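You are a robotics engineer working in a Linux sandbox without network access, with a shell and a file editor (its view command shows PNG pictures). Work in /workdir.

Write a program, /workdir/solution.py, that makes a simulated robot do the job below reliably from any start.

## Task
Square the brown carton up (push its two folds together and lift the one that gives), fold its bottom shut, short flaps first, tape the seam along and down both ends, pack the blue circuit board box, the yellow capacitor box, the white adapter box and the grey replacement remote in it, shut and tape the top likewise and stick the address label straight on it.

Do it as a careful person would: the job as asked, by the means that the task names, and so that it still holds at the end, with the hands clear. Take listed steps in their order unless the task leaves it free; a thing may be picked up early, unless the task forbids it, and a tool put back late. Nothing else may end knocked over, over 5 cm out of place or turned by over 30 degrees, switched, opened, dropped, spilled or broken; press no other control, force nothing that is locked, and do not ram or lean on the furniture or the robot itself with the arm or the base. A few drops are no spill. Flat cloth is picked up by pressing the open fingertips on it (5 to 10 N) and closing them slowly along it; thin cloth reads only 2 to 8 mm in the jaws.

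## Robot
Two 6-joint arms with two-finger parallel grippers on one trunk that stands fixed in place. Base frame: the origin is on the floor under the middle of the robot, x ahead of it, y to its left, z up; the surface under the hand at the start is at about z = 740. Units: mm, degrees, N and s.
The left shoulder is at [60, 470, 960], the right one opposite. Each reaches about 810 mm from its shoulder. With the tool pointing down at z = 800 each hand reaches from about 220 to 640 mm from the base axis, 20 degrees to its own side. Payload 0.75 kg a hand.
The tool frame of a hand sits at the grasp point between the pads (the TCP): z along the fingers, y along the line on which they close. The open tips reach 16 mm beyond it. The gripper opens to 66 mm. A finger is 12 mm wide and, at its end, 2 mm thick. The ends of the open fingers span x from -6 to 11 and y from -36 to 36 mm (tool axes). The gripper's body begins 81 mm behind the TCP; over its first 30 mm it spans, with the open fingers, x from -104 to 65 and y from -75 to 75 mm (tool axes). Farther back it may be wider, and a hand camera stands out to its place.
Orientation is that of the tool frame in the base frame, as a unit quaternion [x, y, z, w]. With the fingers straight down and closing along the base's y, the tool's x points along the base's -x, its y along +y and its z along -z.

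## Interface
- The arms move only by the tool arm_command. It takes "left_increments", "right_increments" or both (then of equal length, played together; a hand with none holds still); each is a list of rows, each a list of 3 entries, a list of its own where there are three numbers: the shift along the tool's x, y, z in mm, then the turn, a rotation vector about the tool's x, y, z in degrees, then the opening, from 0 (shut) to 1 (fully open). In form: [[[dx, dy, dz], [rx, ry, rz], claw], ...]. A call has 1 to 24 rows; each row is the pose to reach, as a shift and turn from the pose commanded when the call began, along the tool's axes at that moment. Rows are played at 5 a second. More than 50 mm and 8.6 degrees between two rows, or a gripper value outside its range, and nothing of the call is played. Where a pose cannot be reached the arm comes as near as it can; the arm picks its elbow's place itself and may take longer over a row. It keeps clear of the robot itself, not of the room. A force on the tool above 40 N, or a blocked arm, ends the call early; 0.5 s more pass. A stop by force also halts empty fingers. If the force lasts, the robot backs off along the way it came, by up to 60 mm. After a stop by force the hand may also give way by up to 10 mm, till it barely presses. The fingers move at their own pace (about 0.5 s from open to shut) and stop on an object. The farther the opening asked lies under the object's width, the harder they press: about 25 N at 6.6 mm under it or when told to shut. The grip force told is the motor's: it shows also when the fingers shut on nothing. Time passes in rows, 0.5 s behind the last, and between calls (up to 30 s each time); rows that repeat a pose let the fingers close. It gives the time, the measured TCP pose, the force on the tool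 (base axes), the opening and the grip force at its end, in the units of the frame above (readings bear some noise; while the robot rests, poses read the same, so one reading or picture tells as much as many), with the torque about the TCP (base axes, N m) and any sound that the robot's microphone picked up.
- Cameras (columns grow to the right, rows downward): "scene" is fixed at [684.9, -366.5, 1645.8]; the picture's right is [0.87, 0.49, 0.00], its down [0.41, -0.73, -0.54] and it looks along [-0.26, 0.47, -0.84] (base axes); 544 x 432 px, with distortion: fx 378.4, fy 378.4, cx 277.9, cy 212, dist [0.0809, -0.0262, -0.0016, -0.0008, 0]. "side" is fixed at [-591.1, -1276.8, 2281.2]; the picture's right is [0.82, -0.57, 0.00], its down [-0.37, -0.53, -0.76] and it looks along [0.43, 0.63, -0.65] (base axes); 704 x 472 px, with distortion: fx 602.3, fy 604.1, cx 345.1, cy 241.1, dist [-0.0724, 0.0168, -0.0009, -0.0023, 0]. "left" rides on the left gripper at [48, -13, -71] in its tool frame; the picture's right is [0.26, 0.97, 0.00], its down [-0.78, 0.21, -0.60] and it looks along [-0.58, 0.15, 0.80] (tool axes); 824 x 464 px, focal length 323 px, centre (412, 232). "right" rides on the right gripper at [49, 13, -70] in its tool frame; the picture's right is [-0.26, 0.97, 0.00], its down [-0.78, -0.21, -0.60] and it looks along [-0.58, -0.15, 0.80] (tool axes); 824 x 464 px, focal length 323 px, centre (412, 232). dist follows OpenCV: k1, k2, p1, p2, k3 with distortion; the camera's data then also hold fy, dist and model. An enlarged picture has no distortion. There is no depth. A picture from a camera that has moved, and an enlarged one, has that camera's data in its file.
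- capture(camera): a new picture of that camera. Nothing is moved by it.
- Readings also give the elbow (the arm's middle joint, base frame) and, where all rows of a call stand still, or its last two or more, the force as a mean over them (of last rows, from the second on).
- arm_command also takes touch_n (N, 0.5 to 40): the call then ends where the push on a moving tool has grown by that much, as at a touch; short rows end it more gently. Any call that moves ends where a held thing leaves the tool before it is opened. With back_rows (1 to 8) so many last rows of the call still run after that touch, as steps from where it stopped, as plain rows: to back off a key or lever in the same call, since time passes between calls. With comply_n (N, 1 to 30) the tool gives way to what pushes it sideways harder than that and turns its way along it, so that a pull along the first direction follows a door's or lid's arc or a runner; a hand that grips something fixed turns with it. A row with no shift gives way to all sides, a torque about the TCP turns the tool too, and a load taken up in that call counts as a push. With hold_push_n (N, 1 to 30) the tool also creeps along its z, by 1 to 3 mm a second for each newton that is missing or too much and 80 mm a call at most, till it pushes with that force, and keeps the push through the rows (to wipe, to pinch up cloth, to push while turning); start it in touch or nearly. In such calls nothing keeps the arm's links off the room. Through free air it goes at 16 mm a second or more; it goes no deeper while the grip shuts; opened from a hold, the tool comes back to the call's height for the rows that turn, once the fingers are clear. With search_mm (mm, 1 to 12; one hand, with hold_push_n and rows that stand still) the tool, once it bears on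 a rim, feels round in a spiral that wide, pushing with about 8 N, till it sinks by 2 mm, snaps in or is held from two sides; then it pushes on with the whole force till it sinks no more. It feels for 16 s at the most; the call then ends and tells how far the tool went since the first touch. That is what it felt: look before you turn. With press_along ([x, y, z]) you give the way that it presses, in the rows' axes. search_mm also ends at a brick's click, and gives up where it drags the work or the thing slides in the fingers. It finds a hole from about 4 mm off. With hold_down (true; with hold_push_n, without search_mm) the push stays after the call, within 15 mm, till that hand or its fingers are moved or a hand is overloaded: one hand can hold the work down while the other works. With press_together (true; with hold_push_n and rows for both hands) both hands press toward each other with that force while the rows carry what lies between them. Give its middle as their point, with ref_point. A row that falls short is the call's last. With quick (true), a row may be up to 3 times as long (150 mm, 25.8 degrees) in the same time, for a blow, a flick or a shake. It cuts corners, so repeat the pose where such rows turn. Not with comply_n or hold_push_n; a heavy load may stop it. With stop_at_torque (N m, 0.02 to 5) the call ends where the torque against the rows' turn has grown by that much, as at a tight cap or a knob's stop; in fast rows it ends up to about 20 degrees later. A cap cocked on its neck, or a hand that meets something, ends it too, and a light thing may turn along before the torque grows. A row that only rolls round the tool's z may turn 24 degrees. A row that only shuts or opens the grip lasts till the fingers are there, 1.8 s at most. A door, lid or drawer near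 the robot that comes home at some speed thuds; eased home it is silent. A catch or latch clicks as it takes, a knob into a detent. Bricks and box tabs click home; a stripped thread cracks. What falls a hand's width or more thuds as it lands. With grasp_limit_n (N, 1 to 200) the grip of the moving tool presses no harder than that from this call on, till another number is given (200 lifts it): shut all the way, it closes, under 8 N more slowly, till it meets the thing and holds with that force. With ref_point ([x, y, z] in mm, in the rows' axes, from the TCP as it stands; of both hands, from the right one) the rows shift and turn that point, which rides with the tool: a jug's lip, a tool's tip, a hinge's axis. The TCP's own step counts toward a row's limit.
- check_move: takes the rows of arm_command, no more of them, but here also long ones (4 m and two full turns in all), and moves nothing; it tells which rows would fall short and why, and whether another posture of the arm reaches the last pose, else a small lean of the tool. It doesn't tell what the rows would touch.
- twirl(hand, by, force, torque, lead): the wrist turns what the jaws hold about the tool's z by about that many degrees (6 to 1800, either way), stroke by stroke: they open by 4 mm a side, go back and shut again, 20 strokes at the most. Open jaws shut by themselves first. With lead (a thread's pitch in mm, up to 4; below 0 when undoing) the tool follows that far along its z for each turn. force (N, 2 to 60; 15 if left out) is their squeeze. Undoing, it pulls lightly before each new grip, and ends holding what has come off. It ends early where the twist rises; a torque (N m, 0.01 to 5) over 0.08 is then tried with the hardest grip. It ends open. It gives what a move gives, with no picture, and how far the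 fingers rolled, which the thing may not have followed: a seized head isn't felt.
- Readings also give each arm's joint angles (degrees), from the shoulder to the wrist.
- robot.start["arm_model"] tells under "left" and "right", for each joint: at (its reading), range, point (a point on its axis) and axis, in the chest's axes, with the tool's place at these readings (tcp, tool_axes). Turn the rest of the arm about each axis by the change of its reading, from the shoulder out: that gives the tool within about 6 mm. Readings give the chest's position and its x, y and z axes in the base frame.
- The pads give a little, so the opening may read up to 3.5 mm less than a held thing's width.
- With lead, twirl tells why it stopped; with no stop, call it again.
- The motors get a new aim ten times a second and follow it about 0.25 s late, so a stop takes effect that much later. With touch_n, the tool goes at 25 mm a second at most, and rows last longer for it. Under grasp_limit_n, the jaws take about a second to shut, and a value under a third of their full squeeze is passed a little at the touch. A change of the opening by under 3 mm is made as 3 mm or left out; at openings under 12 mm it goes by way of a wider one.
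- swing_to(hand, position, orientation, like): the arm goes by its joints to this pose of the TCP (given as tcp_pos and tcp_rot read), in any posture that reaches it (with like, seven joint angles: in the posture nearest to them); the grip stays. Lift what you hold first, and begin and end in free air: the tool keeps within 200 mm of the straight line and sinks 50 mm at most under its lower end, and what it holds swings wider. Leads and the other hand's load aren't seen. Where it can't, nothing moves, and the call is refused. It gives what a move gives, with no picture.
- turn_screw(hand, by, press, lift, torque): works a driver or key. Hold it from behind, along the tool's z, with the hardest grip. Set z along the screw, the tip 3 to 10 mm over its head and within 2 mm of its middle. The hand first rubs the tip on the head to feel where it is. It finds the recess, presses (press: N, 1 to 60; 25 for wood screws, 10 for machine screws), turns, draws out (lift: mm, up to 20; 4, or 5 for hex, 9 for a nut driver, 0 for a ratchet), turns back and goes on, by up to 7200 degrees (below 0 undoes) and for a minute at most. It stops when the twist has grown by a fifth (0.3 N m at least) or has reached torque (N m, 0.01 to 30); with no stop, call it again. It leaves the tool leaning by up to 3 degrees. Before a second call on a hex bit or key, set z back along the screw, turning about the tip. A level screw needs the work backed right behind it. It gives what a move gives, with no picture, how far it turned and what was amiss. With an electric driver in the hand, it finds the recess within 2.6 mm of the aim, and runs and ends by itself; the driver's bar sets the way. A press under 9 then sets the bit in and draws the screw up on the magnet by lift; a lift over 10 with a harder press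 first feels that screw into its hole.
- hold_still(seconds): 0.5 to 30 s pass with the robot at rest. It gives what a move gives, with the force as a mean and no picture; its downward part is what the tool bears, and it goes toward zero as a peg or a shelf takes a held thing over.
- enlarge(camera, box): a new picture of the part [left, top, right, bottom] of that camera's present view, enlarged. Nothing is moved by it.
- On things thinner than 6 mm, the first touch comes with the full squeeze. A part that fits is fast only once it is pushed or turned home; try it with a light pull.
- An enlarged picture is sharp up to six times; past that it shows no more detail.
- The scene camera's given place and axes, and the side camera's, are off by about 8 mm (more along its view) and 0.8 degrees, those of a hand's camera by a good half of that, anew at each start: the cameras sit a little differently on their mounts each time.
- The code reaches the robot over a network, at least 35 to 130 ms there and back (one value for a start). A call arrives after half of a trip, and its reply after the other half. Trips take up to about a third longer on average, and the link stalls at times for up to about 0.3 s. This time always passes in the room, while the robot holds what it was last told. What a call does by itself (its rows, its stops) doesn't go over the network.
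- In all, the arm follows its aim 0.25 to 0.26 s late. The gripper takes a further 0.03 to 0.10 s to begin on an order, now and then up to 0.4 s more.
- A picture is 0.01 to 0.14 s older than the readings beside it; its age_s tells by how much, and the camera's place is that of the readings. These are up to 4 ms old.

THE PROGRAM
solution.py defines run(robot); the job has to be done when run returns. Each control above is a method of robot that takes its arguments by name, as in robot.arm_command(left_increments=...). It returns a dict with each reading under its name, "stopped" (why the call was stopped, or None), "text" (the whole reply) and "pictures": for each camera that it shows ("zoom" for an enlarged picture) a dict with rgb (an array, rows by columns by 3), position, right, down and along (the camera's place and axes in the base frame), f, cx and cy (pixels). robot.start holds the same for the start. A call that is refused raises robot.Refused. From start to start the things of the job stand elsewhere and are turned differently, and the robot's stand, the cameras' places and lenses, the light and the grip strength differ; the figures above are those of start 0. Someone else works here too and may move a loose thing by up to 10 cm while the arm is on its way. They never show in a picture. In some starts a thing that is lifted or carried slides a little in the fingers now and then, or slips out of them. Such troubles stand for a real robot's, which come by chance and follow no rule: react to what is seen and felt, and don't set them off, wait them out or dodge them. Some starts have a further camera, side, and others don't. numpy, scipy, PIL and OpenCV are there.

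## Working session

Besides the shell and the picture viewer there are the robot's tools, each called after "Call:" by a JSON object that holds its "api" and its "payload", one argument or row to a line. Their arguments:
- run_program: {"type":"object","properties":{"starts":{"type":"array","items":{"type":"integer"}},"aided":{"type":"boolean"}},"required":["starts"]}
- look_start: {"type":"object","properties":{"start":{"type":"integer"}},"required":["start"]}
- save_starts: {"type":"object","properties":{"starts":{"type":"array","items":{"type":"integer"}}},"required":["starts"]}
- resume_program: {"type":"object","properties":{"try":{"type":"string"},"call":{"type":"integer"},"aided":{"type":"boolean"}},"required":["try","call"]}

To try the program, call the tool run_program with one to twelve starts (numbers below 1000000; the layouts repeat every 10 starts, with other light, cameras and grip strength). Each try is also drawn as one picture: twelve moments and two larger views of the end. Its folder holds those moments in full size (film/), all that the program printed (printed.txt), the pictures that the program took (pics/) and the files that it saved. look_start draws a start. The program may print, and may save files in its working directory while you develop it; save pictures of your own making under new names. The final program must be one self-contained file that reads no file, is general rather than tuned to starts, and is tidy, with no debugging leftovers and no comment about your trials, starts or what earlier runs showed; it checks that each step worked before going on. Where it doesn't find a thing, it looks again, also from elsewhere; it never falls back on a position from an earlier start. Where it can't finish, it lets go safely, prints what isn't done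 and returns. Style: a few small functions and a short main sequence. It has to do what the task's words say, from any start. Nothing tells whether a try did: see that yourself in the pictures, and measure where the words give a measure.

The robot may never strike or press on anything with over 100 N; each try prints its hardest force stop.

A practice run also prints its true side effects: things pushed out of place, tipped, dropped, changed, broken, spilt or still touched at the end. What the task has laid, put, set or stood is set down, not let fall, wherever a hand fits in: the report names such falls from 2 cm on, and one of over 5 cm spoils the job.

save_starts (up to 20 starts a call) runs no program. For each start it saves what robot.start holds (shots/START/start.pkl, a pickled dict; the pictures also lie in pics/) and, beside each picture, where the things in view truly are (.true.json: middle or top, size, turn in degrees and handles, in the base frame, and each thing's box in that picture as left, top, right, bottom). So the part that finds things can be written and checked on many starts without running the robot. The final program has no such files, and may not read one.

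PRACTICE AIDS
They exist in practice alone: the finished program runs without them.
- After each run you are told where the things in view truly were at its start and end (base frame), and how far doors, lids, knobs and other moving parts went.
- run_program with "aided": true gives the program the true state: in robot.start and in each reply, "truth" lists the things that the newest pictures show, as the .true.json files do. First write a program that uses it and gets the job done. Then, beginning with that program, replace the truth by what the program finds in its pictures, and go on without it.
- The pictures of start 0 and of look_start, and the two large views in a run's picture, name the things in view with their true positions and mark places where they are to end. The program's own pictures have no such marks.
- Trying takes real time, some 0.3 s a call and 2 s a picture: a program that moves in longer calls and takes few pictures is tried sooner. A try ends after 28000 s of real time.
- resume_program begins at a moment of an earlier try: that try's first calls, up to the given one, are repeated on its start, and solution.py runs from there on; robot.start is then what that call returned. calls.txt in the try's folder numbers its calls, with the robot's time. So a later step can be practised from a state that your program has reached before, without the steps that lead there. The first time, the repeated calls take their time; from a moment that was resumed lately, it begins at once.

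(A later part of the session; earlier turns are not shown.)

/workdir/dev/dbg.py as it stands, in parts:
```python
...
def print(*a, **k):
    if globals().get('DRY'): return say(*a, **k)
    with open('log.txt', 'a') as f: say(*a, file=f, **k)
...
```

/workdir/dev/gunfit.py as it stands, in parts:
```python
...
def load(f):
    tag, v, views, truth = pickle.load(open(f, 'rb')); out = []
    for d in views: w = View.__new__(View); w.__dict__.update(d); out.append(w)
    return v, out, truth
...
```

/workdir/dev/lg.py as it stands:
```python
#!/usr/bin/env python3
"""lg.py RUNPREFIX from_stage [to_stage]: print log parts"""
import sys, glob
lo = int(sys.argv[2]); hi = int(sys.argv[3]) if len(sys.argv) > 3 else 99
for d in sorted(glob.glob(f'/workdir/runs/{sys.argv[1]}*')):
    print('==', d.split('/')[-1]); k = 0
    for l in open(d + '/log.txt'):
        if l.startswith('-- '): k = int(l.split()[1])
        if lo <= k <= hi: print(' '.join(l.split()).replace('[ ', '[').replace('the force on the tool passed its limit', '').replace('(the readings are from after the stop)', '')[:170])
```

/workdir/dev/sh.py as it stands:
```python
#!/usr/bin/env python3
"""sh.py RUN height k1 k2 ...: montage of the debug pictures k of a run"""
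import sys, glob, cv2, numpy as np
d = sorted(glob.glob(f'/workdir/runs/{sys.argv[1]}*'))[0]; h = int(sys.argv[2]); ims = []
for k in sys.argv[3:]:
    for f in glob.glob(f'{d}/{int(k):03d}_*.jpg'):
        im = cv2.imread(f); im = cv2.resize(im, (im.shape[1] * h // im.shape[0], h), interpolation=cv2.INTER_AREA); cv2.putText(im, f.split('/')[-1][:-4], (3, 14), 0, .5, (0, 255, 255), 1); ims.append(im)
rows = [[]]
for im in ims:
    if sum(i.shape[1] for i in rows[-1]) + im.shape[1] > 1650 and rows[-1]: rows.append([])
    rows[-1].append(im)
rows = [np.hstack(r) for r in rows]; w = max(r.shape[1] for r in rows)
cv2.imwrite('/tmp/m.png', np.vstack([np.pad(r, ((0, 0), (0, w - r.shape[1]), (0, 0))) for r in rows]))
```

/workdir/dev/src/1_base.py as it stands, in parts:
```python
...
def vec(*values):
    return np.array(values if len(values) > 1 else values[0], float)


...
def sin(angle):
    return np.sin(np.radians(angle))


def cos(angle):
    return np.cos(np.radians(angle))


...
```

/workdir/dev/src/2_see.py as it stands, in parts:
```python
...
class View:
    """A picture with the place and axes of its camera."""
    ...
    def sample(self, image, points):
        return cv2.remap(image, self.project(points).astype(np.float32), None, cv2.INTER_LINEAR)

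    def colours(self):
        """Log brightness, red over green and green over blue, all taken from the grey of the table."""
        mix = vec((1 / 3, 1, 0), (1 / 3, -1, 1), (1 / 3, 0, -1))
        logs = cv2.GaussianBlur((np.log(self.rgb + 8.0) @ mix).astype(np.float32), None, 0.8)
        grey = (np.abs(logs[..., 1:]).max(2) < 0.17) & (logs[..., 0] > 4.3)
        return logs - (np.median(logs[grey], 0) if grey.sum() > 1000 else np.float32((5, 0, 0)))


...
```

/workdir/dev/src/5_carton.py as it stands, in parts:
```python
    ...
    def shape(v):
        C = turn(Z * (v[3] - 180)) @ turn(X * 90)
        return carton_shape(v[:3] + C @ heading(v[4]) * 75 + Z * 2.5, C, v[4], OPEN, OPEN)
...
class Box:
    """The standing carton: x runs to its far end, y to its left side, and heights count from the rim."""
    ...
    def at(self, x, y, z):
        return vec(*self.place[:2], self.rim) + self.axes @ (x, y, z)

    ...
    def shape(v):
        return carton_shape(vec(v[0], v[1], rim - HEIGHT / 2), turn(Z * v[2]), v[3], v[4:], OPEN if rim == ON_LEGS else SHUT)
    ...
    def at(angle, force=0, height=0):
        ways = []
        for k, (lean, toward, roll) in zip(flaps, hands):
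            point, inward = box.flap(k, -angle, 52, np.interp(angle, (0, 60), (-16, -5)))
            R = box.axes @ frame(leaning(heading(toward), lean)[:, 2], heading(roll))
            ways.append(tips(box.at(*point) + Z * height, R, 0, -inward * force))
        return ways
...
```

View /workdir/runs/067_start8/film.png

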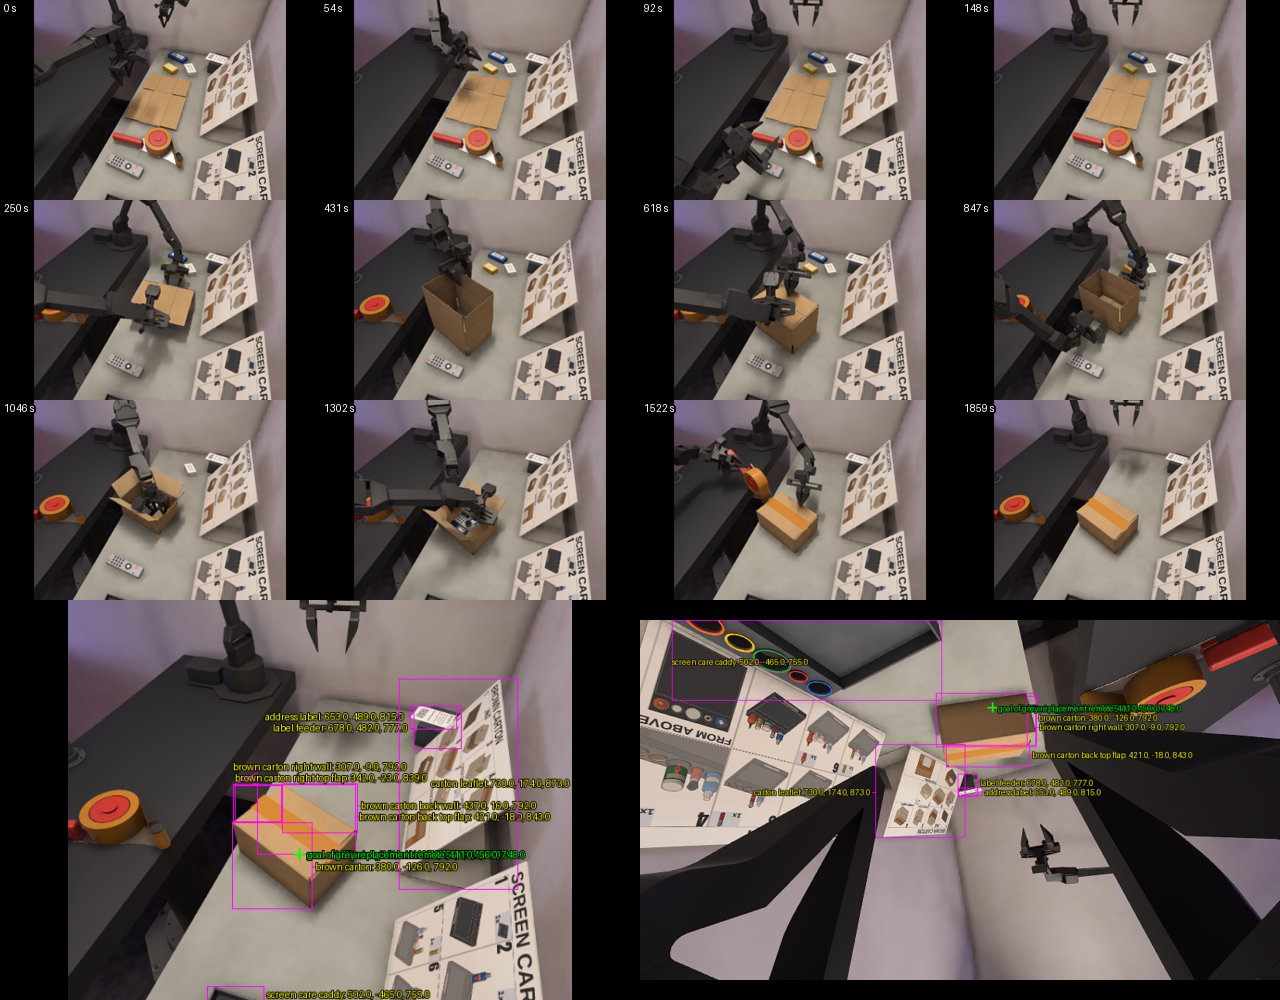

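```bash
cd /workdir/dev && for s in 1 2 6; do ./lg.py 067_start$s 7 7 | grep -E "==|near|edge|down|again|cut|stuck|TXT|STOP" | cut -c1-120;  ./lg.py 067_start$s 16 16 | grep -E "near|edge|down|again|cut|stuck|TXT|STOP" | cut -c1-120 | head -9; done; ./sh.py 067_start8 330 42 106 
```

```text
== 067_start1
34 810s near l:e[0 3 -3]F[-1 0 23]w45 r:e[-1 1 0]F[1 0 -2]w22 ROLLER[141 2 -58] lean12 tilt-1 yaw1 c[362 -131 866]y-20t9
37 845s edge l:e[1 0 2]F[2 -1 19]w0 r:e[-4 2 -9]F[3 -9 -7]w22 ROLLER[-128 -1 5] lean57 tilt0 yaw-1 c[363 -129 866]y-20t9
39 850s down l:e[0 1 2]F[2 -1 20]w0 r:e[0 -1 -9]F[-7 3 0]w23 ROLLER[-122 3 -65] lean55 tilt1 yaw-3 c[366 -134 866]y-18t9
40 856s again l:e[1 1 3]F[1 0 19]w0 r:e[-2 1 -7]F[0 2 0]w23 ROLLER[-142 8 -63] lean52 tilt1 yaw-2 c[368 -136 866]y-18t90
41 864s cut l:e[1 1 2]F[0 -1 18]w0 r:e[-7 4 0]F[-7 2 -3]w23 ROLLER[-143 12 -53] lean16 tilt-0 yaw-3 c[368 -136 866]y-18t
TXT 867.6 heard: snap
stuck [True, True, True, True, True]
96 1558s near l:e[1 6 -2]F[-2 4 26]w45 r:e[-1 -1 -3]F[-2 -2 -2]w22 ROLLER[139 -4 -62] lean13 tilt1 yaw2 c[366 -121 792]y
99 1593s edge l:e[2 1 3]F[1 0 19]w0 r:e[-5 1 -7]F[2 -10 -4]w22 ROLLER[-133 2 8] lean57 tilt-0 yaw2 c[366 -121 792]y155t9
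101 1598s down l:e[2 1 3]F[0 0 20]w0 r:e[-4 0 -8]F[-8 4 -1]w23 ROLLER[-128 -3 -63] lean55 tilt1 yaw1 c[366 -121 792]y155
TXT 1603.5 heard: snap, rip, rip
102 1605s again l:e[1 0 3]F[1 0 19]w0 r:e[-2 1 -5]F[-1 2 0]w23 ROLLER[-141 -3 -62] lean52 tilt2 yaw1 c[366 -121 792]y155
TXT 1610.3 heard: snap
103 1613s cut l:e[1 0 2]F[1 0 20]w0 r:e[-9 5 4]F[-5 9 1]w23 ROLLER[-146 -1 -52] lean16 tilt-0 yaw4 c[366 -121 792]y155t9
stuck [False, True, True, True, False]
TXT 1634.5 right hand out of reach, approached as far as the arm can: row 13 (row 13: the arm would meet the robot's bod
== 067_start2
31 726s near l:e[0 4 -7]F[0 0 22]w45 r:e[0 1 1]F[-9 -6 -8]w22 ROLLER[139 5 -56] lean12 tilt-1 yaw1 c[361 -139 866]y-21t9
34 762s edge l:e[-1 0 1]F[2 -2 20]w0 r:e[-8 2 6]F[4 -9 -6]w22 ROLLER[-137 3 23] lean56 tilt-2 yaw-0 c[361 -139 866]y-21t
36 767s down l:e[-1 0 1]F[2 -2 20]w0 r:e[5 2 15]F[-2 2 6]w22 ROLLER[-89 9 7] lean71 tilt-0 yaw2 c[361 -139 866]y-21t90 b
37 773s again l:e[-1 0 0]F[1 -1 19]w0 r:e[-6 4 6]F[0 1 0]w22 ROLLER[-135 10 -35] lean57 tilt-2 yaw2 c[361 -139 866]y-21t
TXT 778.8 heard: snap
38 782s cut l:e[0 1 0]F[1 0 20]w0 r:e[-4 5 3]F[-5 6 -5]w22 ROLLER[-135 8 -47] lean17 tilt-1 yaw2 c[361 -139 866]y-21t90 
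stuck [True, True, True, True, True]
97 1515s near l:e[-2 6 -5]F[-2 3 24]w45 r:e[0 0 -1]F[6 3 -4]w22 ROLLER[137 -3 -59] lean12 tilt-0 yaw2 c[366 -124 792]y15
100 1550s edge l:e[0 3 1]F[-4 7 20]w0 r:e[-5 3 5]F[2 -10 -4]w22 ROLLER[-140 6 19] lean55 tilt-2 yaw2 c[366 -125 792]y156
102 1555s down l:e[0 3 2]F[-3 5 21]w0 r:e[8 3 15]F[-2 2 6]w23 ROLLER[-89 9 7] lean71 tilt0 yaw2 c[366 -125 792]y156t90 b
103 1562s again l:e[0 3 2]F[-3 4 21]w0 r:e[-3 4 6]F[0 1 -1]w22 ROLLER[-134 9 -36] lean57 tilt-2 yaw2 c[366 -125 792]y156
TXT 1567.3 heard: snap
104 1570s cut l:e[0 3 1]F[-2 4 20]w0 r:e[-6 4 3]F[-6 8 -2]w22 ROLLER[-138 7 -48] lean17 tilt-2 yaw1 c[366 -125 792]y156t
stuck [False, True, True, True, True]
113 1661s near l:e[-2 5 -5]F[-4 6 23]w45 r:e[0 1 -2]F[-1 -2 -3]w22 ROLLER[136 4 -58] lean12 tilt-1 yaw3 c[366 -126 792]y
116 1696s edge l:e[1 3 2]F[-2 6 22]w0 r:e[-6 3 5]F[3 -9 -4]w22 ROLLER[-140 6 21] lean56 tilt-2 yaw2 c[367 -126 792]y156t
== 067_start6
30 687s near l:e[3 5 -5]F[-1 1 20]w45 r:e[0 0 -3]F[-9 -6 -8]w22 ROLLER[143 1 -58] lean12 tilt-1 yaw-2 c[357 -146 866]y-2
33 722s edge l:e[0 1 0]F[1 -2 19]w0 r:e[-5 2 3]F[3 -10 -6]w22 ROLLER[-139 5 15] lean53 tilt-0 yaw2 c[357 -147 866]y-21t9
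35 727s down l:e[0 1 0]F[2 -1 17]w0 r:e[7 3 13]F[-3 2 7]w23 ROLLER[-84 5 6] lean72 tilt1 yaw0 c[357 -147 866]y-21t90 bb9
36 734s again l:e[0 1 0]F[0 0 17]w0 ROLLER[-131 4 -38] lean57 tilt-1 yaw0 c[357 -147 866]y-21t90 bb90 w89 rb93 fb90 lb92
TXT 739.1 heard: snap
37 742s cut l:e[1 2 0]F[1 0 17]w0 r:e[-3 3 3]F[-5 3 -6]w23 ROLLER[-136 -2 -47] lean16 tilt1 yaw1 c[357 -147 866]y-21t90 
stuck [True, True, True, True, True]
93 1490s near l:e[0 5 -5]F[-4 6 25]w45 r:e[0 -1 -2]F[-9 -7 -6]w22 ROLLER[139 -3 -59] lean13 tilt-0 yaw0 c[370 -128 792]y
96 1526s edge l:e[1 2 1]F[1 1 21]w0 r:e[-3 2 1]F[3 -11 -5]w22 ROLLER[-134 3 16] lean55 tilt0 yaw0 c[370 -128 792]y155t90
98 1531s down l:e[1 2 1]F[1 0 20]w0 r:e[11 1 14]F[-1 -2 7]w23 ROLLER[-83 2 7] lean72 tilt1 yaw-1 c[370 -128 792]y155t90 
99 1538s again l:e[1 2 1]F[0 1 19]w0 r:e[-2 3 3]F[0 3 -1]w22 ROLLER[-131 -1 -39] lean57 tilt0 yaw-2 c[370 -128 792]y155t
TXT 1542.9 heard: snap
100 1546s cut l:e[2 2 1]F[-1 -1 18]w0 r:e[-4 6 4]F[-4 12 -1]w23 ROLLER[-140 1 -48] lean16 tilt1 yaw1 c[370 -128 792]y155
stuck [False, True, True, True, True]
109 1638s near l:e[-2 6 -4]F[-4 6 24]w45 r:e[0 -1 -3]F[-10 -7 -7]w22 ROLLER[137 -3 -58] lean12 tilt0 yaw0 c[371 -129 792
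112 1672s edge l:e[0 3 1]F[2 1 19]w0 r:e[-2 3 2]F[2 -9 -4]w22 ROLLER[-134 2 17] lean55 tilt-0 yaw-0 c[371 -129 792]y155t
```

View /tmp/m.png

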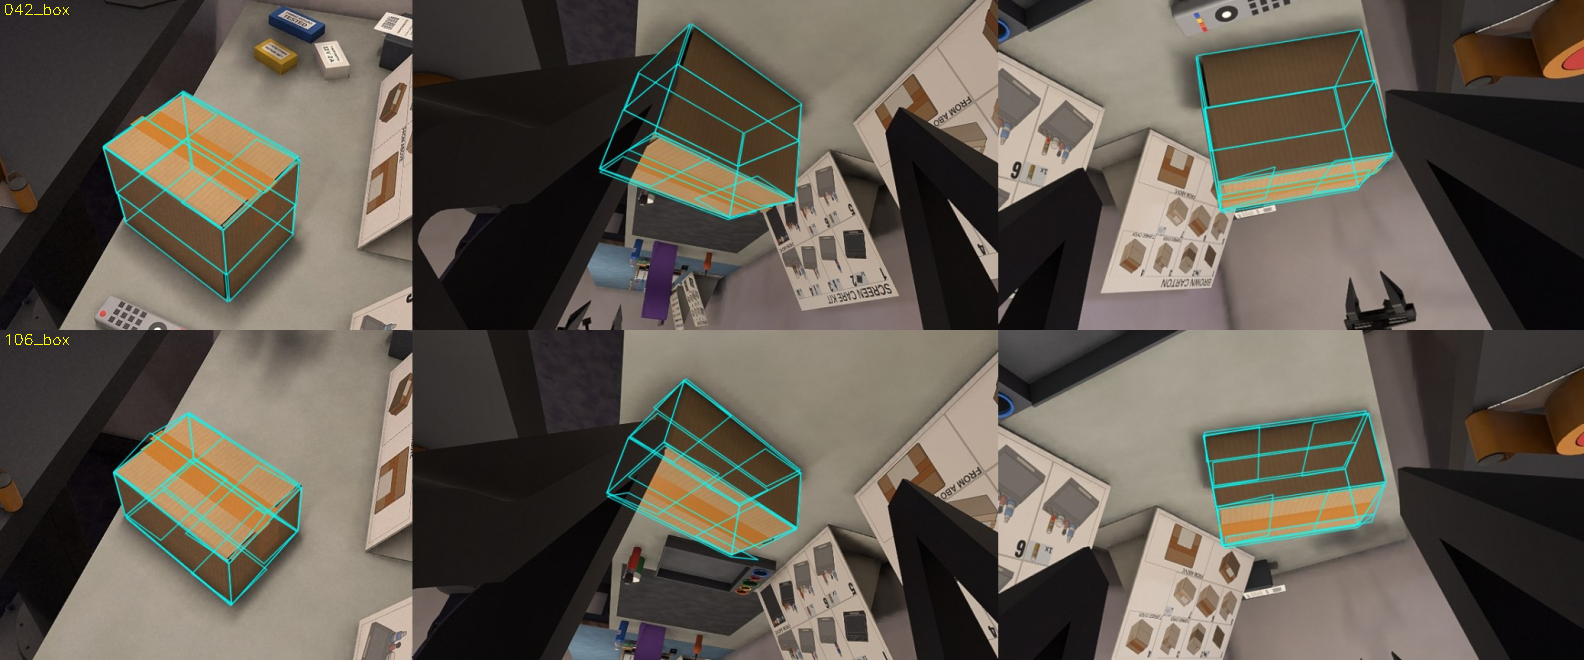

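```bash
cd /workdir/dev && cat > raw.py <<'E'
#!/usr/bin/env python3
"""raw.py height gamma RUN:k:view ... : raw pictures (no overlay) from the pkl files"""
import sys, glob, cv2, pickle, numpy as np
h = int(sys.argv[1]); g = float(sys.argv[2]); ims = []
for a in sys.argv[3:]:
    r, k, v, *crop = a.split(':'); d = sorted(glob.glob(f'/workdir/runs/{r}*'))[0]
    im = pickle.load(open(glob.glob(f'{d}/{int(k):03d}_*.pkl')[0], 'rb'))[2][int(v)]['rgb'][..., ::-1]
    if crop:
        x0, y0, x1, y1 = [float(c) for c in crop[0].split(',')]; H, W = im.shape[:2]; im = im[int(y0 * H):int(y1 * H), int(x0 * W):int(x1 * W)]
    im = np.uint8(255 * (im / 255) ** g); im = cv2.resize(im, (im.shape[1] * h // im.shape[0], h), interpolation=cv2.INTER_CUBIC); cv2.putText(im, a[4:22], (3, 14), 0, .5, (0, 255, 255), 1); ims.append(im)
rows = [[]]
for im in ims:
    if sum(i.shape[1] for i in rows[-1]) + im.shape[1] > 1650 and rows[-1]: rows.append([])
    rows[-1].append(im)
rows = [np.hstack(r) for r in rows]; w = max(r.shape[1] for r in rows)
cv2.imwrite('/tmp/m.png', np.vstack([np.pad(r, ((0, 0), (0, w - r.shape[1]), (0, 0))) for r in rows]))
E
chmod +x raw.py; ./raw.py 400 0.6 067_start8:42:0:.15,.2,.85,.95 067_start8:45:0:.1,.1,.9,.95 067_start8:90:0:.15,.2,.85,.95 067_start8:106:0:.15,.2,.85,.95 067_start8:122:0:.15,.2,.85,.95; grep -n "heard" /workdir/runs/067_start8/calls.txt | head -5; ls /workdir/runs/067_start8 | head -3; sed -n 400,404p /workdir/runs/067_start8/calls.txt | cut -c1-300
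```

```text
001_gun.jpg
001_gun.pkl
002_gun.jpg
400 898.0 s arm_command
401 900.6 s arm_command
402 901.4 s arm_command
403 906.7 s arm_command
404 912.1 s arm_command
```

View /tmp/m.png

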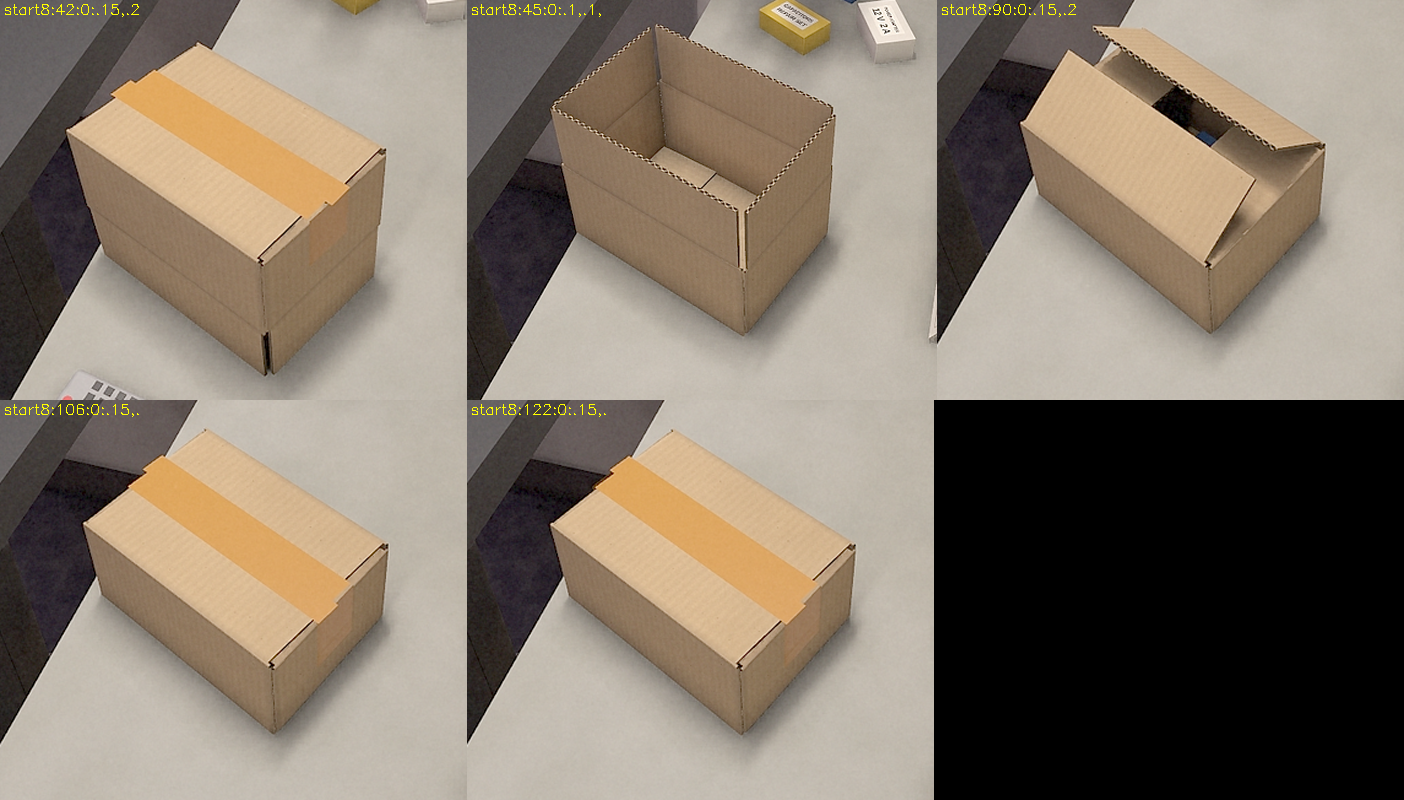

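```bash
cd /workdir/dev && ./lg.py 067_start0 12; ls /workdir/runs/067_start3/film /workdir/runs/067_start0/film; python3 - <<'E'
import cv2,glob,numpy as np
a=sorted(glob.glob('/workdir/runs/067_start3/film/*'))[-3:]+sorted(glob.glob('/workdir/runs/067_start0/film/*'))[-3:]
ims=[cv2.resize(cv2.imread(f),(540,430)) for f in a]
cv2.imwrite('/tmp/m.png',np.vstack([np.hstack(ims[:3]),np.hstack(ims[3:])]))
E
```

```text
== 067_start0
-- 12 s_white
64 1070s box [380.7 31. -17.8 91.9 -26. -28.9 -38.4 -39.3] q0.84 3 | c[364 -44 792]y162t90 bt-42 w88 lt-25 bb90 rb90 rt-30
65 1078s white box_r200 [607.6 462.7 774.3 274.7] q0.64 1 | white [517 406 757]y-98.0t0
66 1088s white box_r110 [623.7 441.5 780.7 94.4] q0.53 1 | white [517 406 757]y-98.0t0
67 1092s white box_r110 [620.2 402.6 771.8 185. ] q0.49 1 | white [517 406 757]y-98.0t0
68 1102s white box_r200 [513.8 404.9 773.1 261.7] q0.79 1 | white [517 406 757]y-98.0t0
69 1111s white box_r110 [513.3 404. 771.8 261.9] q0.70 1 | white [517 406 757]y-98.0t0
70 1115s white box_r110 [513.3 404.6 772.5 261.8] q0.62 1 | white [517 406 757]y-98.0t0
STOP 1120.1 stopped in row 1 (left hand):  at 40 N ; the commanded
TROUBLE at stage 12 1120.1 the left hand is blocked
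/workdir/runs/067_start0/film:
00_0s.png
01_38s.png
02_75s.png
03_116s.png
04_175s.png
05_250s.png
06_315s.png
07_473s.png
08_678s.png
09_846s.png
10_998s.png
11_1120s.png

/workdir/runs/067_start3/film:
00_0s.png
01_11s.png
02_32s.png
03_44s.png
04_55s.png
05_72s.png
06_86s.png
07_105s.png
08_117s.png
09_134s.png
10_172s.png
11_191s.png
```

View /tmp/m.png

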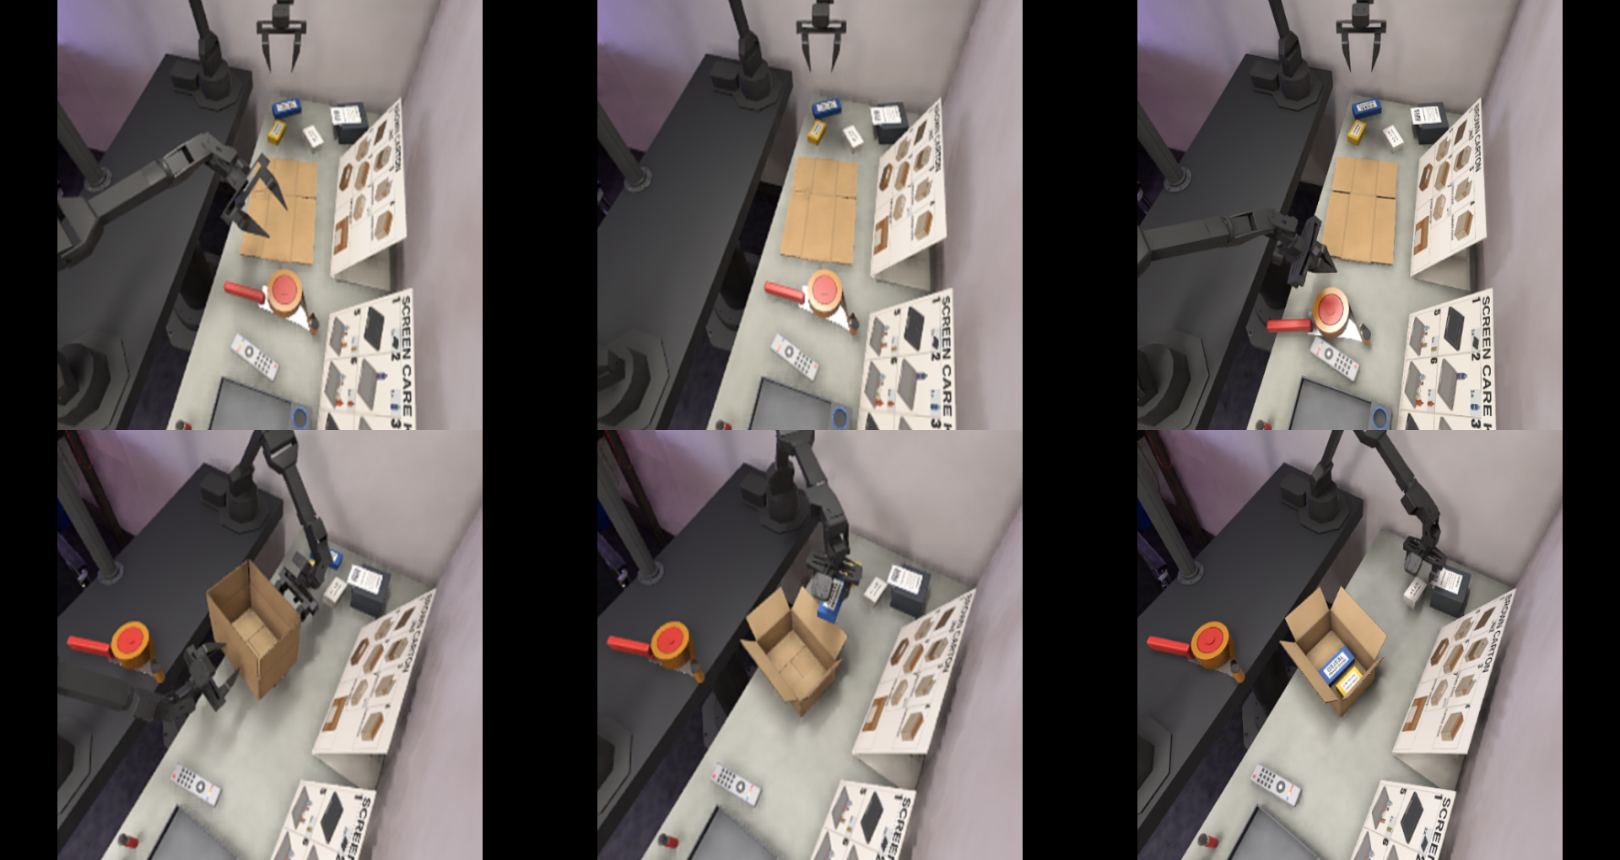

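```bash
cd /workdir/dev
cat > off2.py <<'E'
import glob, pickle, sys
src = ''.join(open(f).read() for f in sorted(glob.glob('/workdir/dev/src/*.py'))); exec(src)
np.set_printoptions(precision=2, suppress=True, linewidth=200)
def load(run, k):
    f = glob.glob(sorted(glob.glob(f'/workdir/runs/{run}*'))[0] + f'/{k:03d}_*.pkl')[0]; return loadf(f)
def loadf(f):
    tag, v, ws, truth = pickle.load(open(f, 'rb')); views = []
    for w in ws: x = View.__new__(View); x.__dict__.update(w); views.append(x)
    return tag, v, views, truth
def seen(*a): pass
E
python3 - <<'E'
exec(open('/workdir/dev/off2.py').read())
for run,k,rim in (('067_start8',42,917),('067_start8',106,842),('067_start8',90,842),('067_start1',45,917),('067_start2',42,917),('067_start6',41,917)):
    tag,v,views,truth=load(run,k); b=Box(v[:3],rim); w=views[0]; c=w.colours()
    print(run,k,tag,w.place.round())
    ys=np.arange(-60,61,10.)
    for name,pts in (('top',[[b.at(x,y,4) for y in ys] for x in range(-90,90,3)]),('far',[[b.at(112,y,z) for y in ys] for z in range(-35,-12)])):
        s=w.sample(c,vec(pts)).mean(0); print(name,'L',s[:,0]); print('    ',s[:,1]); print('    ',s[:,2])
E
./sh.py 067_start0 400 65 66 68 70
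```

```text
067_start8 42 box [ 621. -538. 1458.]
top L [ 0.06  0.06  0.06  0.06 -0.2  -0.2  -0.2  -0.2  -0.2   0.02  0.03  0.03  0.03]
     [0.18 0.18 0.18 0.18 0.38 0.39 0.39 0.39 0.38 0.18 0.18 0.18 0.18]
     [0.26 0.26 0.26 0.26 0.72 0.73 0.72 0.73 0.72 0.27 0.27 0.27 0.27]
far L [-0.68 -0.67 -0.68 -0.7  -0.72 -0.69 -0.66 -0.67 -0.66 -0.69 -0.68 -0.69 -0.68]
     [0.22 0.22 0.22 0.23 0.32 0.34 0.33 0.33 0.34 0.27 0.22 0.22 0.22]
     [0.28 0.28 0.29 0.29 0.38 0.38 0.36 0.37 0.36 0.32 0.28 0.29 0.28]
067_start8 106 box [ 621. -538. 1458.]
top L [-0.01 -0.   -0.   -0.   -0.25 -0.26 -0.26 -0.26 -0.26 -0.02 -0.03 -0.03 -0.04]
     [0.18 0.18 0.18 0.18 0.38 0.39 0.39 0.39 0.38 0.18 0.19 0.19 0.19]
     [0.27 0.27 0.27 0.26 0.69 0.7  0.7  0.7  0.71 0.27 0.27 0.27 0.27]
far L [-0.73 -0.73 -0.7  -0.74 -0.72 -0.67 -0.66 -0.67 -0.66 -0.76 -0.76 -0.79 -0.79]
     [0.22 0.22 0.22 0.22 0.23 0.31 0.3  0.31 0.3  0.23 0.22 0.22 0.23]
     [0.29 0.3  0.29 0.3  0.3  0.32 0.31 0.31 0.3  0.3  0.28 0.3  0.29]
067_start8 90 box [ 621. -538. 1458.]
top L [-0.08 -0.07 -0.07 -0.06 -0.06 -0.06 -0.06 -0.95 -1.6  -1.63 -1.69 -0.13 -0.12]
     [0.19 0.19 0.19 0.19 0.19 0.19 0.19 0.22 0.14 0.19 0.24 0.19 0.19]
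     [0.26 0.26 0.26 0.27 0.26 0.26 0.26 0.22 0.12 0.18 0.24 0.26 0.26]
far L [-0.74 -0.72 -0.72 -0.74 -0.73 -0.74 -0.75 -0.74 -0.75 -0.75 -0.76 -0.77 -0.77]
     [0.22 0.22 0.22 0.22 0.22 0.22 0.23 0.22 0.22 0.22 0.22 0.22 0.22]
     [0.3  0.29 0.29 0.3  0.29 0.3  0.29 0.3  0.29 0.3  0.29 0.3  0.29]
067_start1 45 box [ 565. -812. 1784.]
top L [ 0.07  0.07  0.07  0.07 -0.19 -0.19 -0.19 -0.19 -0.19  0.02  0.03  0.03  0.03]
     [0.18 0.18 0.18 0.19 0.37 0.38 0.38 0.38 0.37 0.19 0.19 0.19 0.19]
     [0.25 0.25 0.25 0.25 0.7  0.72 0.72 0.72 0.71 0.26 0.25 0.25 0.25]
far L [-0.66 -0.65 -0.64 -0.64 -0.65 -0.51 -0.49 -0.51 -0.5  -0.57 -0.69 -0.67 -0.68]
     [0.22 0.22 0.21 0.22 0.24 0.27 0.26 0.27 0.27 0.28 0.23 0.22 0.23]
     [0.28 0.28 0.28 0.28 0.29 0.25 0.23 0.24 0.27 0.3  0.3  0.28 0.28]
067_start2 42 box [ 771. -541. 1531.]
top L [ 0.07  0.08  0.07  0.07 -0.23 -0.23 -0.23 -0.23 -0.21  0.02  0.02  0.02  0.02]
     [0.19 0.19 0.19 0.19 0.41 0.41 0.41 0.41 0.39 0.19 0.19 0.19 0.19]
     [0.27 0.26 0.27 0.27 0.77 0.77 0.77 0.77 0.7  0.27 0.27 0.26 0.26]
far L [-0.62 -0.63 -0.65 -0.64 -0.75 -0.72 -0.72 -0.71 -0.72 -0.65 -0.67 -0.65 -0.65]
     [0.22 0.23 0.22 0.23 0.37 0.37 0.37 0.36 0.37 0.23 0.22 0.23 0.22]
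     [0.3  0.3  0.31 0.29 0.52 0.49 0.48 0.48 0.49 0.3  0.29 0.27 0.29]
067_start6 41 box [  -4. -657. 1856.]
top L [ 0.04  0.04  0.04  0.04 -0.22 -0.23 -0.23 -0.23 -0.22 -0.    0.    0.01  0.01]
     [0.18 0.18 0.18 0.18 0.39 0.39 0.39 0.39 0.38 0.19 0.19 0.19 0.19]
     [0.27 0.27 0.27 0.27 0.72 0.74 0.73 0.74 0.7  0.28 0.27 0.27 0.27]
far L [-0.35 -0.04 -0.02 -0.01 -0.04 -0.05 -0.19 -0.26 -0.26 -0.26 -0.2  -0.05  0.01]
     [0.2  0.18 0.18 0.18 0.18 0.21 0.34 0.4  0.4  0.4  0.35 0.23 0.18]
     [0.25 0.25 0.25 0.25 0.25 0.32 0.62 0.76 0.77 0.77 0.65 0.35 0.26]
```

View /tmp/m.png

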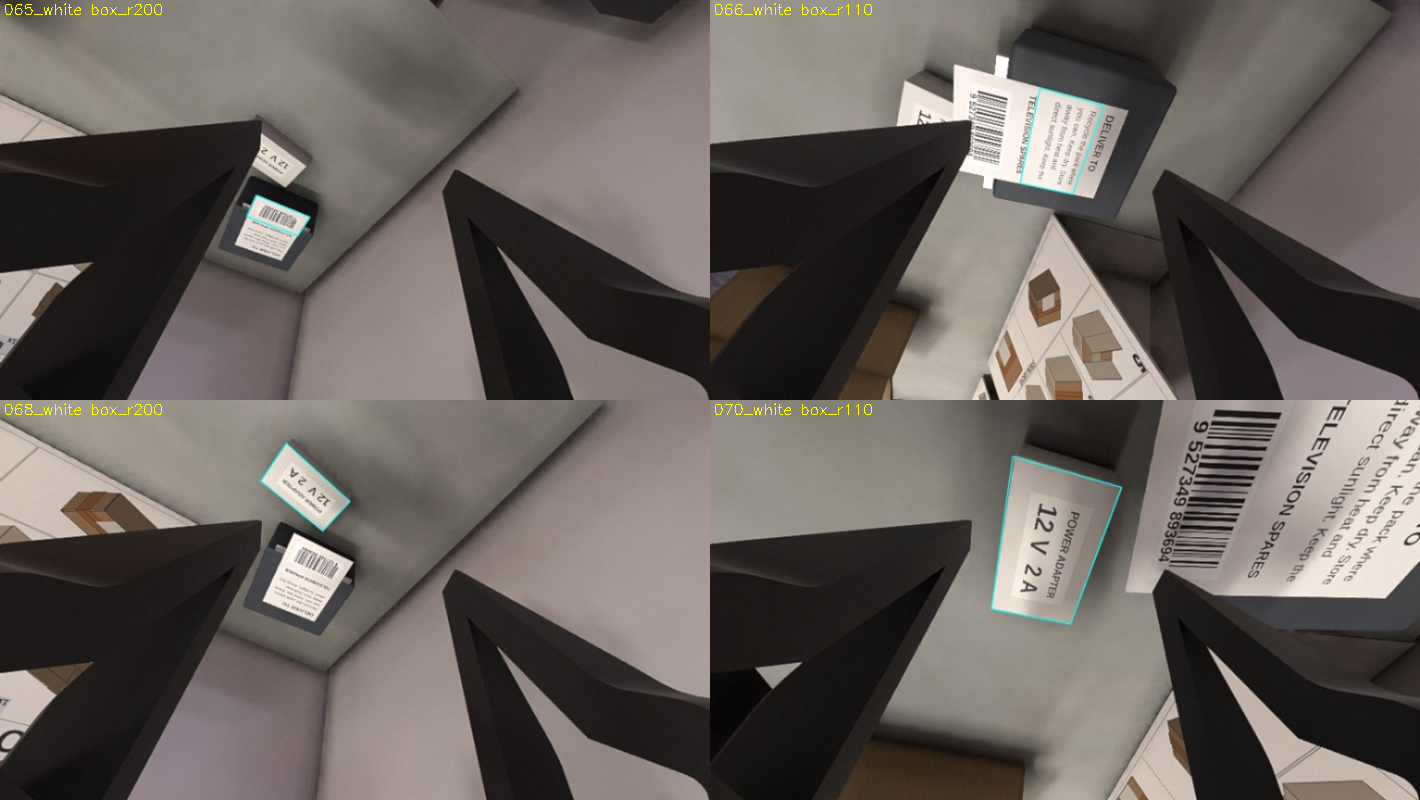

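```bash
cd /workdir/dev && python3 - <<'E'
import json,glob,numpy as np
for n in range(10):
    T={}
    for f in glob.glob(f'/workdir/shots/{n}/pics/*.true.json'):
        for t in json.load(open(f))['things']: T[t['name']]=t
    if n==0:
        for k in ('label feeder','address label'): print(T[k])
    L=T['address label']; a=np.radians(L['yaw']+90); u=np.array([np.cos(a),np.sin(a)]); v=np.array([-u[1],u[0]])
    out=[]
    for k in T:
        if k.split()[0] in('blue','yellow','white') and 'box' in k and not k.startswith('goal'):
            d=np.array(T[k]['centre'][:2])-L['centre'][:2]; out.append(f"{k[:3]} ({d@u:.0f},{d@v:.0f}) a{(T[k]['yaw']-L['yaw']-90)%180:.0f} y{T[k]['centre'][1]}")
    print(n,L['centre'],L['yaw']+90,*out)
E
```

```text
{'name': 'label feeder', 'centre': [629.0, 460.0, 777.0], 'size': [120.0, 118.0, 75.0], 'yaw': -85.0, 'tilt': 0, 'foot_top_z': [740.0, 815.0], 'box': [318, 240, 434, 356]}
{'name': 'address label', 'centre': [603.0, 457.0, 815.0], 'size': [76.0, 114.0, 0.0], 'yaw': -85.0, 'tilt': 0, 'foot_top_z': [814.0, 816.0], 'box': [337, 260, 422, 342]}
0 [603.0, 457.0, 815.0] 5.0 blu (-174,95) a176 y536.0 yel (-200,-6) a90 y434.0 whi (-90,-43) a77 y406.0
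1 [688.0, 493.0, 815.0] -33.0 blu (-230,-222) a125 y432.0 yel (-125,-188) a55 y403.0 whi (-151,-91) a47 y499.0
2 [679.0, 530.0, 815.0] -3.0 blu (-269,-61) a87 y483.0 yel (-158,3) a54 y541.0 whi (-147,-113) a89 y425.0
3 [614.0, 496.0, 815.0] 17.0 blu (-236,121) a13 y543.0 yel (-286,2) a60 y414.0 whi (-136,-42) a114 y416.0
4 [638.0, 473.0, 815.0] 32.0 blu (-230,181) a80 y505.0 yel (-169,-8) a36 y377.0 whi (-105,109) a61 y510.0
5 [653.0, 466.0, 815.0] -21.0 blu (-180,16) a21 y545.0 yel (-269,-136) a64 y436.0 whi (-111,-112) a167 y401.0
6 [665.0, 526.0, 815.0] -24.0 blu (-246,-175) a121 y466.0 yel (-154,-130) a100 y470.0 whi (-83,-77) a122 y489.0
7 [645.0, 498.0, 815.0] 14.0 blu (-290,114) a167 y538.0 yel (-268,-1) a10 y432.0 whi (-124,-42) a49 y427.0
8 [653.0, 489.0, 815.0] -15.0 blu (-247,-23) a171 y531.0 yel (-224,-160) a164 y393.0 whi (-115,-113) a133 y410.0
9 [672.0, 475.0, 815.0] 0.0 blu (-309,27) a66 y502.0 yel (-180,75) a143 y550.0 whi (-188,-54) a105 y421.0
```

```bash
cd /workdir/dev && ./lg.py 067_start1 16 16 | cut -c1-135 | sed -n 14,60p; grep -h -E "TXT|STOP" /workdir/runs/067_start*/log.txt | grep -v heard | cut -c1-170
```

```text
TXT 1603.5 heard: snap, rip, rip
102 1605s again l:e[1 0 3]F[1 0 19]w0 r:e[-2 1 -5]F[-1 2 0]w23 ROLLER[-141 -3 -62] lean52 tilt2 yaw1 c[366 -121 792]y155t90 bt90 w88 lt
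TXT 1610.3 heard: snap
103 1613s cut l:e[1 0 2]F[1 0 20]w0 r:e[-9 5 4]F[-5 9 1]w23 ROLLER[-146 -1 -52] lean16 tilt-0 yaw4 c[366 -121 792]y155t90 bt90 w88 lt90
stuck [False, True, True, True, False]
104 1628s held [-198.9 32.5 -5.1 -1. 5.9 0.8] q0.97 1 | red ta[14 -164 960]y23.0t5
TXT 1634.5 right hand out of reach, approached as far as the arm can: row 13 (row 13: the arm would meet the robot's body; short by 4.0
105 1634s laid l:e[2 -2 4]F[5 -3 -3]w0 c[366 -120 792]y155t90 bt90 red ta[13 -168 863]y21.0t1 lt90 ft90 w88 rt90 bb90 lb90
106 1638s gun [15.9 -168.8 891.8 21.1] q0.81 2 | red ta[13 -168 862]y21.0t0
107 1656s box [399.8 -52.6 -24.4 92.9 92.9 95.5 82.9 70.4] q0.92 3 | c[366 -120 792]y155t90 bt90 w88 rt90 ft90 lt90 fb90
108 1670s straddle l:e[0 8 -3]F[-8 6 29]w45 c[367 -122 792]y155t90 rt90 w88 bt90 ft90 rb90 bb90 fb90 lt90
109 1680s gun [15.9 -169. 891.8 21.2] q0.87 2 | red ta[13 -168 862]y21.0t0
110 1697s held [-193.5 33.1 -2.3 -1. 2. -0.7] q0.97 1 | red ta[327 -370 1040]y-115.0t49
111 1701s held [-195.3 32.3 -0.5 -0.3 2.1 -0.3] q0.98 1 | red ta[540 -118 977]y-20.0t91
112 1705s near l:e[1 8 -3]F[-4 5 27]w45 r:e[-1 1 -3]F[0 0 -7]w22 ROLLER[136 1 -62] lean13 tilt-0 yaw1 c[367 -122 792]y155t90 rt90 w88 b
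113 1717s along l:e[1 7 -3]F[-4 6 28]w45 r:e[0 -2 2]F[6 3 8]w22 ROLLER[34 -1 6] lean27 tilt0 yaw2 c[367 -123 792]y155t90 rt90 w88 bt90 
114 1717s held [-197.1 32.7 -1.6 -0.3 2.1 2.5] q0.98 1 | red ta[412 -63 1005]y-23.0t90
115 1740s edge l:e[2 2 3]F[2 -1 21]w0 r:e[-3 0 -3]F[2 -11 -5]w22 ROLLER[-136 0 9] lean56 tilt-1 yaw1 c[367 -122 792]y155t90 bt90 w88 lt
116 1740s held [-197.5 31.6 -2.6 0.1 3.6 0.5] q0.98 1 | red ta[193 37 980]y-23.0t91
117 1744s down l:e[2 2 2]F[1 0 20]w0 r:e[-13 12 23]F[-16 12 16]w22 ROLLER[-123 0 -1] lean67 tilt2 yaw1 c[367 -123 792]y155t90 bt90 w88 
118 1751s again l:e[2 2 3]F[1 0 20]w0 r:e[0 0 -2]F[-1 2 -2]w22 ROLLER[-139 -4 -51] lean55 tilt0 yaw0 c[368 -123 792]y155t90 bt90 w88 lt
TXT 1756.5 heard: snap
119 1759s cut l:e[2 2 3]F[0 -1 19]w0 r:e[-6 5 3]F[-4 13 -2]w22 ROLLER[-141 3 -50] lean18 tilt-1 yaw1 c[368 -123 792]y155t90 bt90 w88 lt
stuck [False, True, True, True, False]
120 1775s held [-197.6 32.7 -4.7 -1.3 5.6 0.8] q0.96 1 | red ta[12 -166 964]y22.0t6
TXT 1780.8 right hand out of reach, approached as far as the arm can: row 13 (row 13: the arm would meet the robot's body; short by 3.0
121 1781s laid l:e[4 0 5]F[1 -1 -3]w0 c[368 -122 792]y155t90 bt90 red ta[12 -167 862]y21.0t1 lt90 ft90 w88 rt90 bb90 lb90
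122 1785s gun [15.4 -168.2 891.8 21.1] q0.80 2 | red ta[12 -168 862]y21.0t0
123 1802s box [401.4 -54.7 -24.1 92.9 91.3 89.2 78.1 69.2] q0.91 3 | c[368 -122 792]y155t90 bt90 w88 rt90 ft90 lt90 fb90
124 1817s straddle l:e[0 7 -2]F[-6 9 26]w45 c[369 -124 792]y156t90 rt90 w88 bt90 ft90 rb90 bb90 fb90 lt90
125 1826s gun [15. -167.9 891.3 21.1] q0.74 2 | red ta[12 -167 862]y21.0t0
126 1842s held [-194.9 32.7 -1.2 -0.9 0.9 -0.8] q0.97 1 | red ta[326 -369 1043]y-115.0t48
127 1846s held [-196.6 32.7 0.7 -0.4 0.9 -0.4] q0.98 1 | red ta[541 -118 979]y-21.0t91
128 1849s near l:e[1 7 -3]F[-5 7 25]w45 r:e[-1 0 -1]F[1 2 0]w22 ROLLER[135 2 -59] lean12 tilt-1 yaw-1 c[369 -125 792]y156t90 rt90 w88 b
129 1861s along l:e[1 7 -3]F[-6 7 25]w45 r:e[-2 -2 2]F[7 5 9]w22 ROLLER[33 -1 6] lean27 tilt-1 yaw0 c[370 -125 792]y156t90 rt90 w88 bt9
130 1861s held [-198. 33. -0.8 -0.2 0.9 2.5] q0.98 1 | red ta[412 -65 1005]y-22.0t91
131 1884s edge l:e[1 0 3]F[1 -2 19]w0 r:e[-3 -1 -5]F[3 -10 -4]w22 ROLLER[-136 0 7] lean56 tilt-0 yaw2 c[370 -125 792]y156t90 bt90 w88 l
132 1884s held [-198. 31.9 -2.5 0.3 2.5 0.3] q0.98 1 | red ta[194 32 978]y-22.0t90
133 1889s down l:e[2 0 3]F[1 0 19]w0 r:e[0 -3 -8]F[-6 2 0]w23 ROLLER[-128 -5 -65] lean55 tilt2 yaw1 c[370 -125 792]y156t90 bt90 w88 lt9
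TXT 1894.2 heard: snap, rip, rip
134 1896s again l:e[2 0 3]F[0 0 19]w0 r:e[-2 -1 -4]F[0 2 0]w23 ROLLER[-148 -4 -64] lean51 tilt2 yaw2 c[370 -125 792]y156t90 bt90 w88 lt
TXT 1901.0 heard: snap
135 1904s cut l:e[2 0 3]F[1 0 18]w0 r:e[-5 2 2]F[-4 11 0]w23 ROLLER[-146 5 -52] lean15 tilt-1 yaw2 c[370 -125 792]y156t90 bt90 w88 lt90
stuck [False, True, True, True, False]
136 1919s held [-200. 32.3 -3.6 -1.4 6. 0.8] q0.98 1 | red ta[16 -167 962]y23.0t7
TXT 1925.2 right hand out of reach, approached as far as the arm can: row 13 (row 13: the arm would meet the robot's body; short by 4.0
137 1925s laid l:e[3 -3 10]F[2 -2 -2]w0 c[370 -125 792]y156t90 bt90 red ta[10 -166 862]y21.0t1 lt90 ft90 w88 rt90 bb90 lb90
STOP 1120.1 stopped in row 1 (left hand): the force on the tool passed its limit at 40 N (the readings are from after the stop); the commanded
STOP 292.2 stopped in row 4 (left hand): the force on the tool passed its limit at 40 N (the readings are from after the stop); the commanded
STOP 299.6 stopped in row 4 (right hand): the force on the tool passed its limit at 45 N (the readings are from after the stop); the commande
TXT 1634.5 right hand out of reach, approached as far as the arm can: row 13 (row 13: the arm would meet the robot's body; short by 4.0 mm an
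TXT 1780.8 right hand out of reach, approached as far as the arm can: row 13 (row 13: the arm would meet the robot's body; short by 3.0 mm an
TXT 1925.2 right hand out of reach, approached as far as the arm can: row 13 (row 13: the arm would meet the robot's body; short by 4.0 mm an
STOP 190.8 stopped in row 7 (right hand): the held thing left the tool; the commanded pose is now the measured one
```

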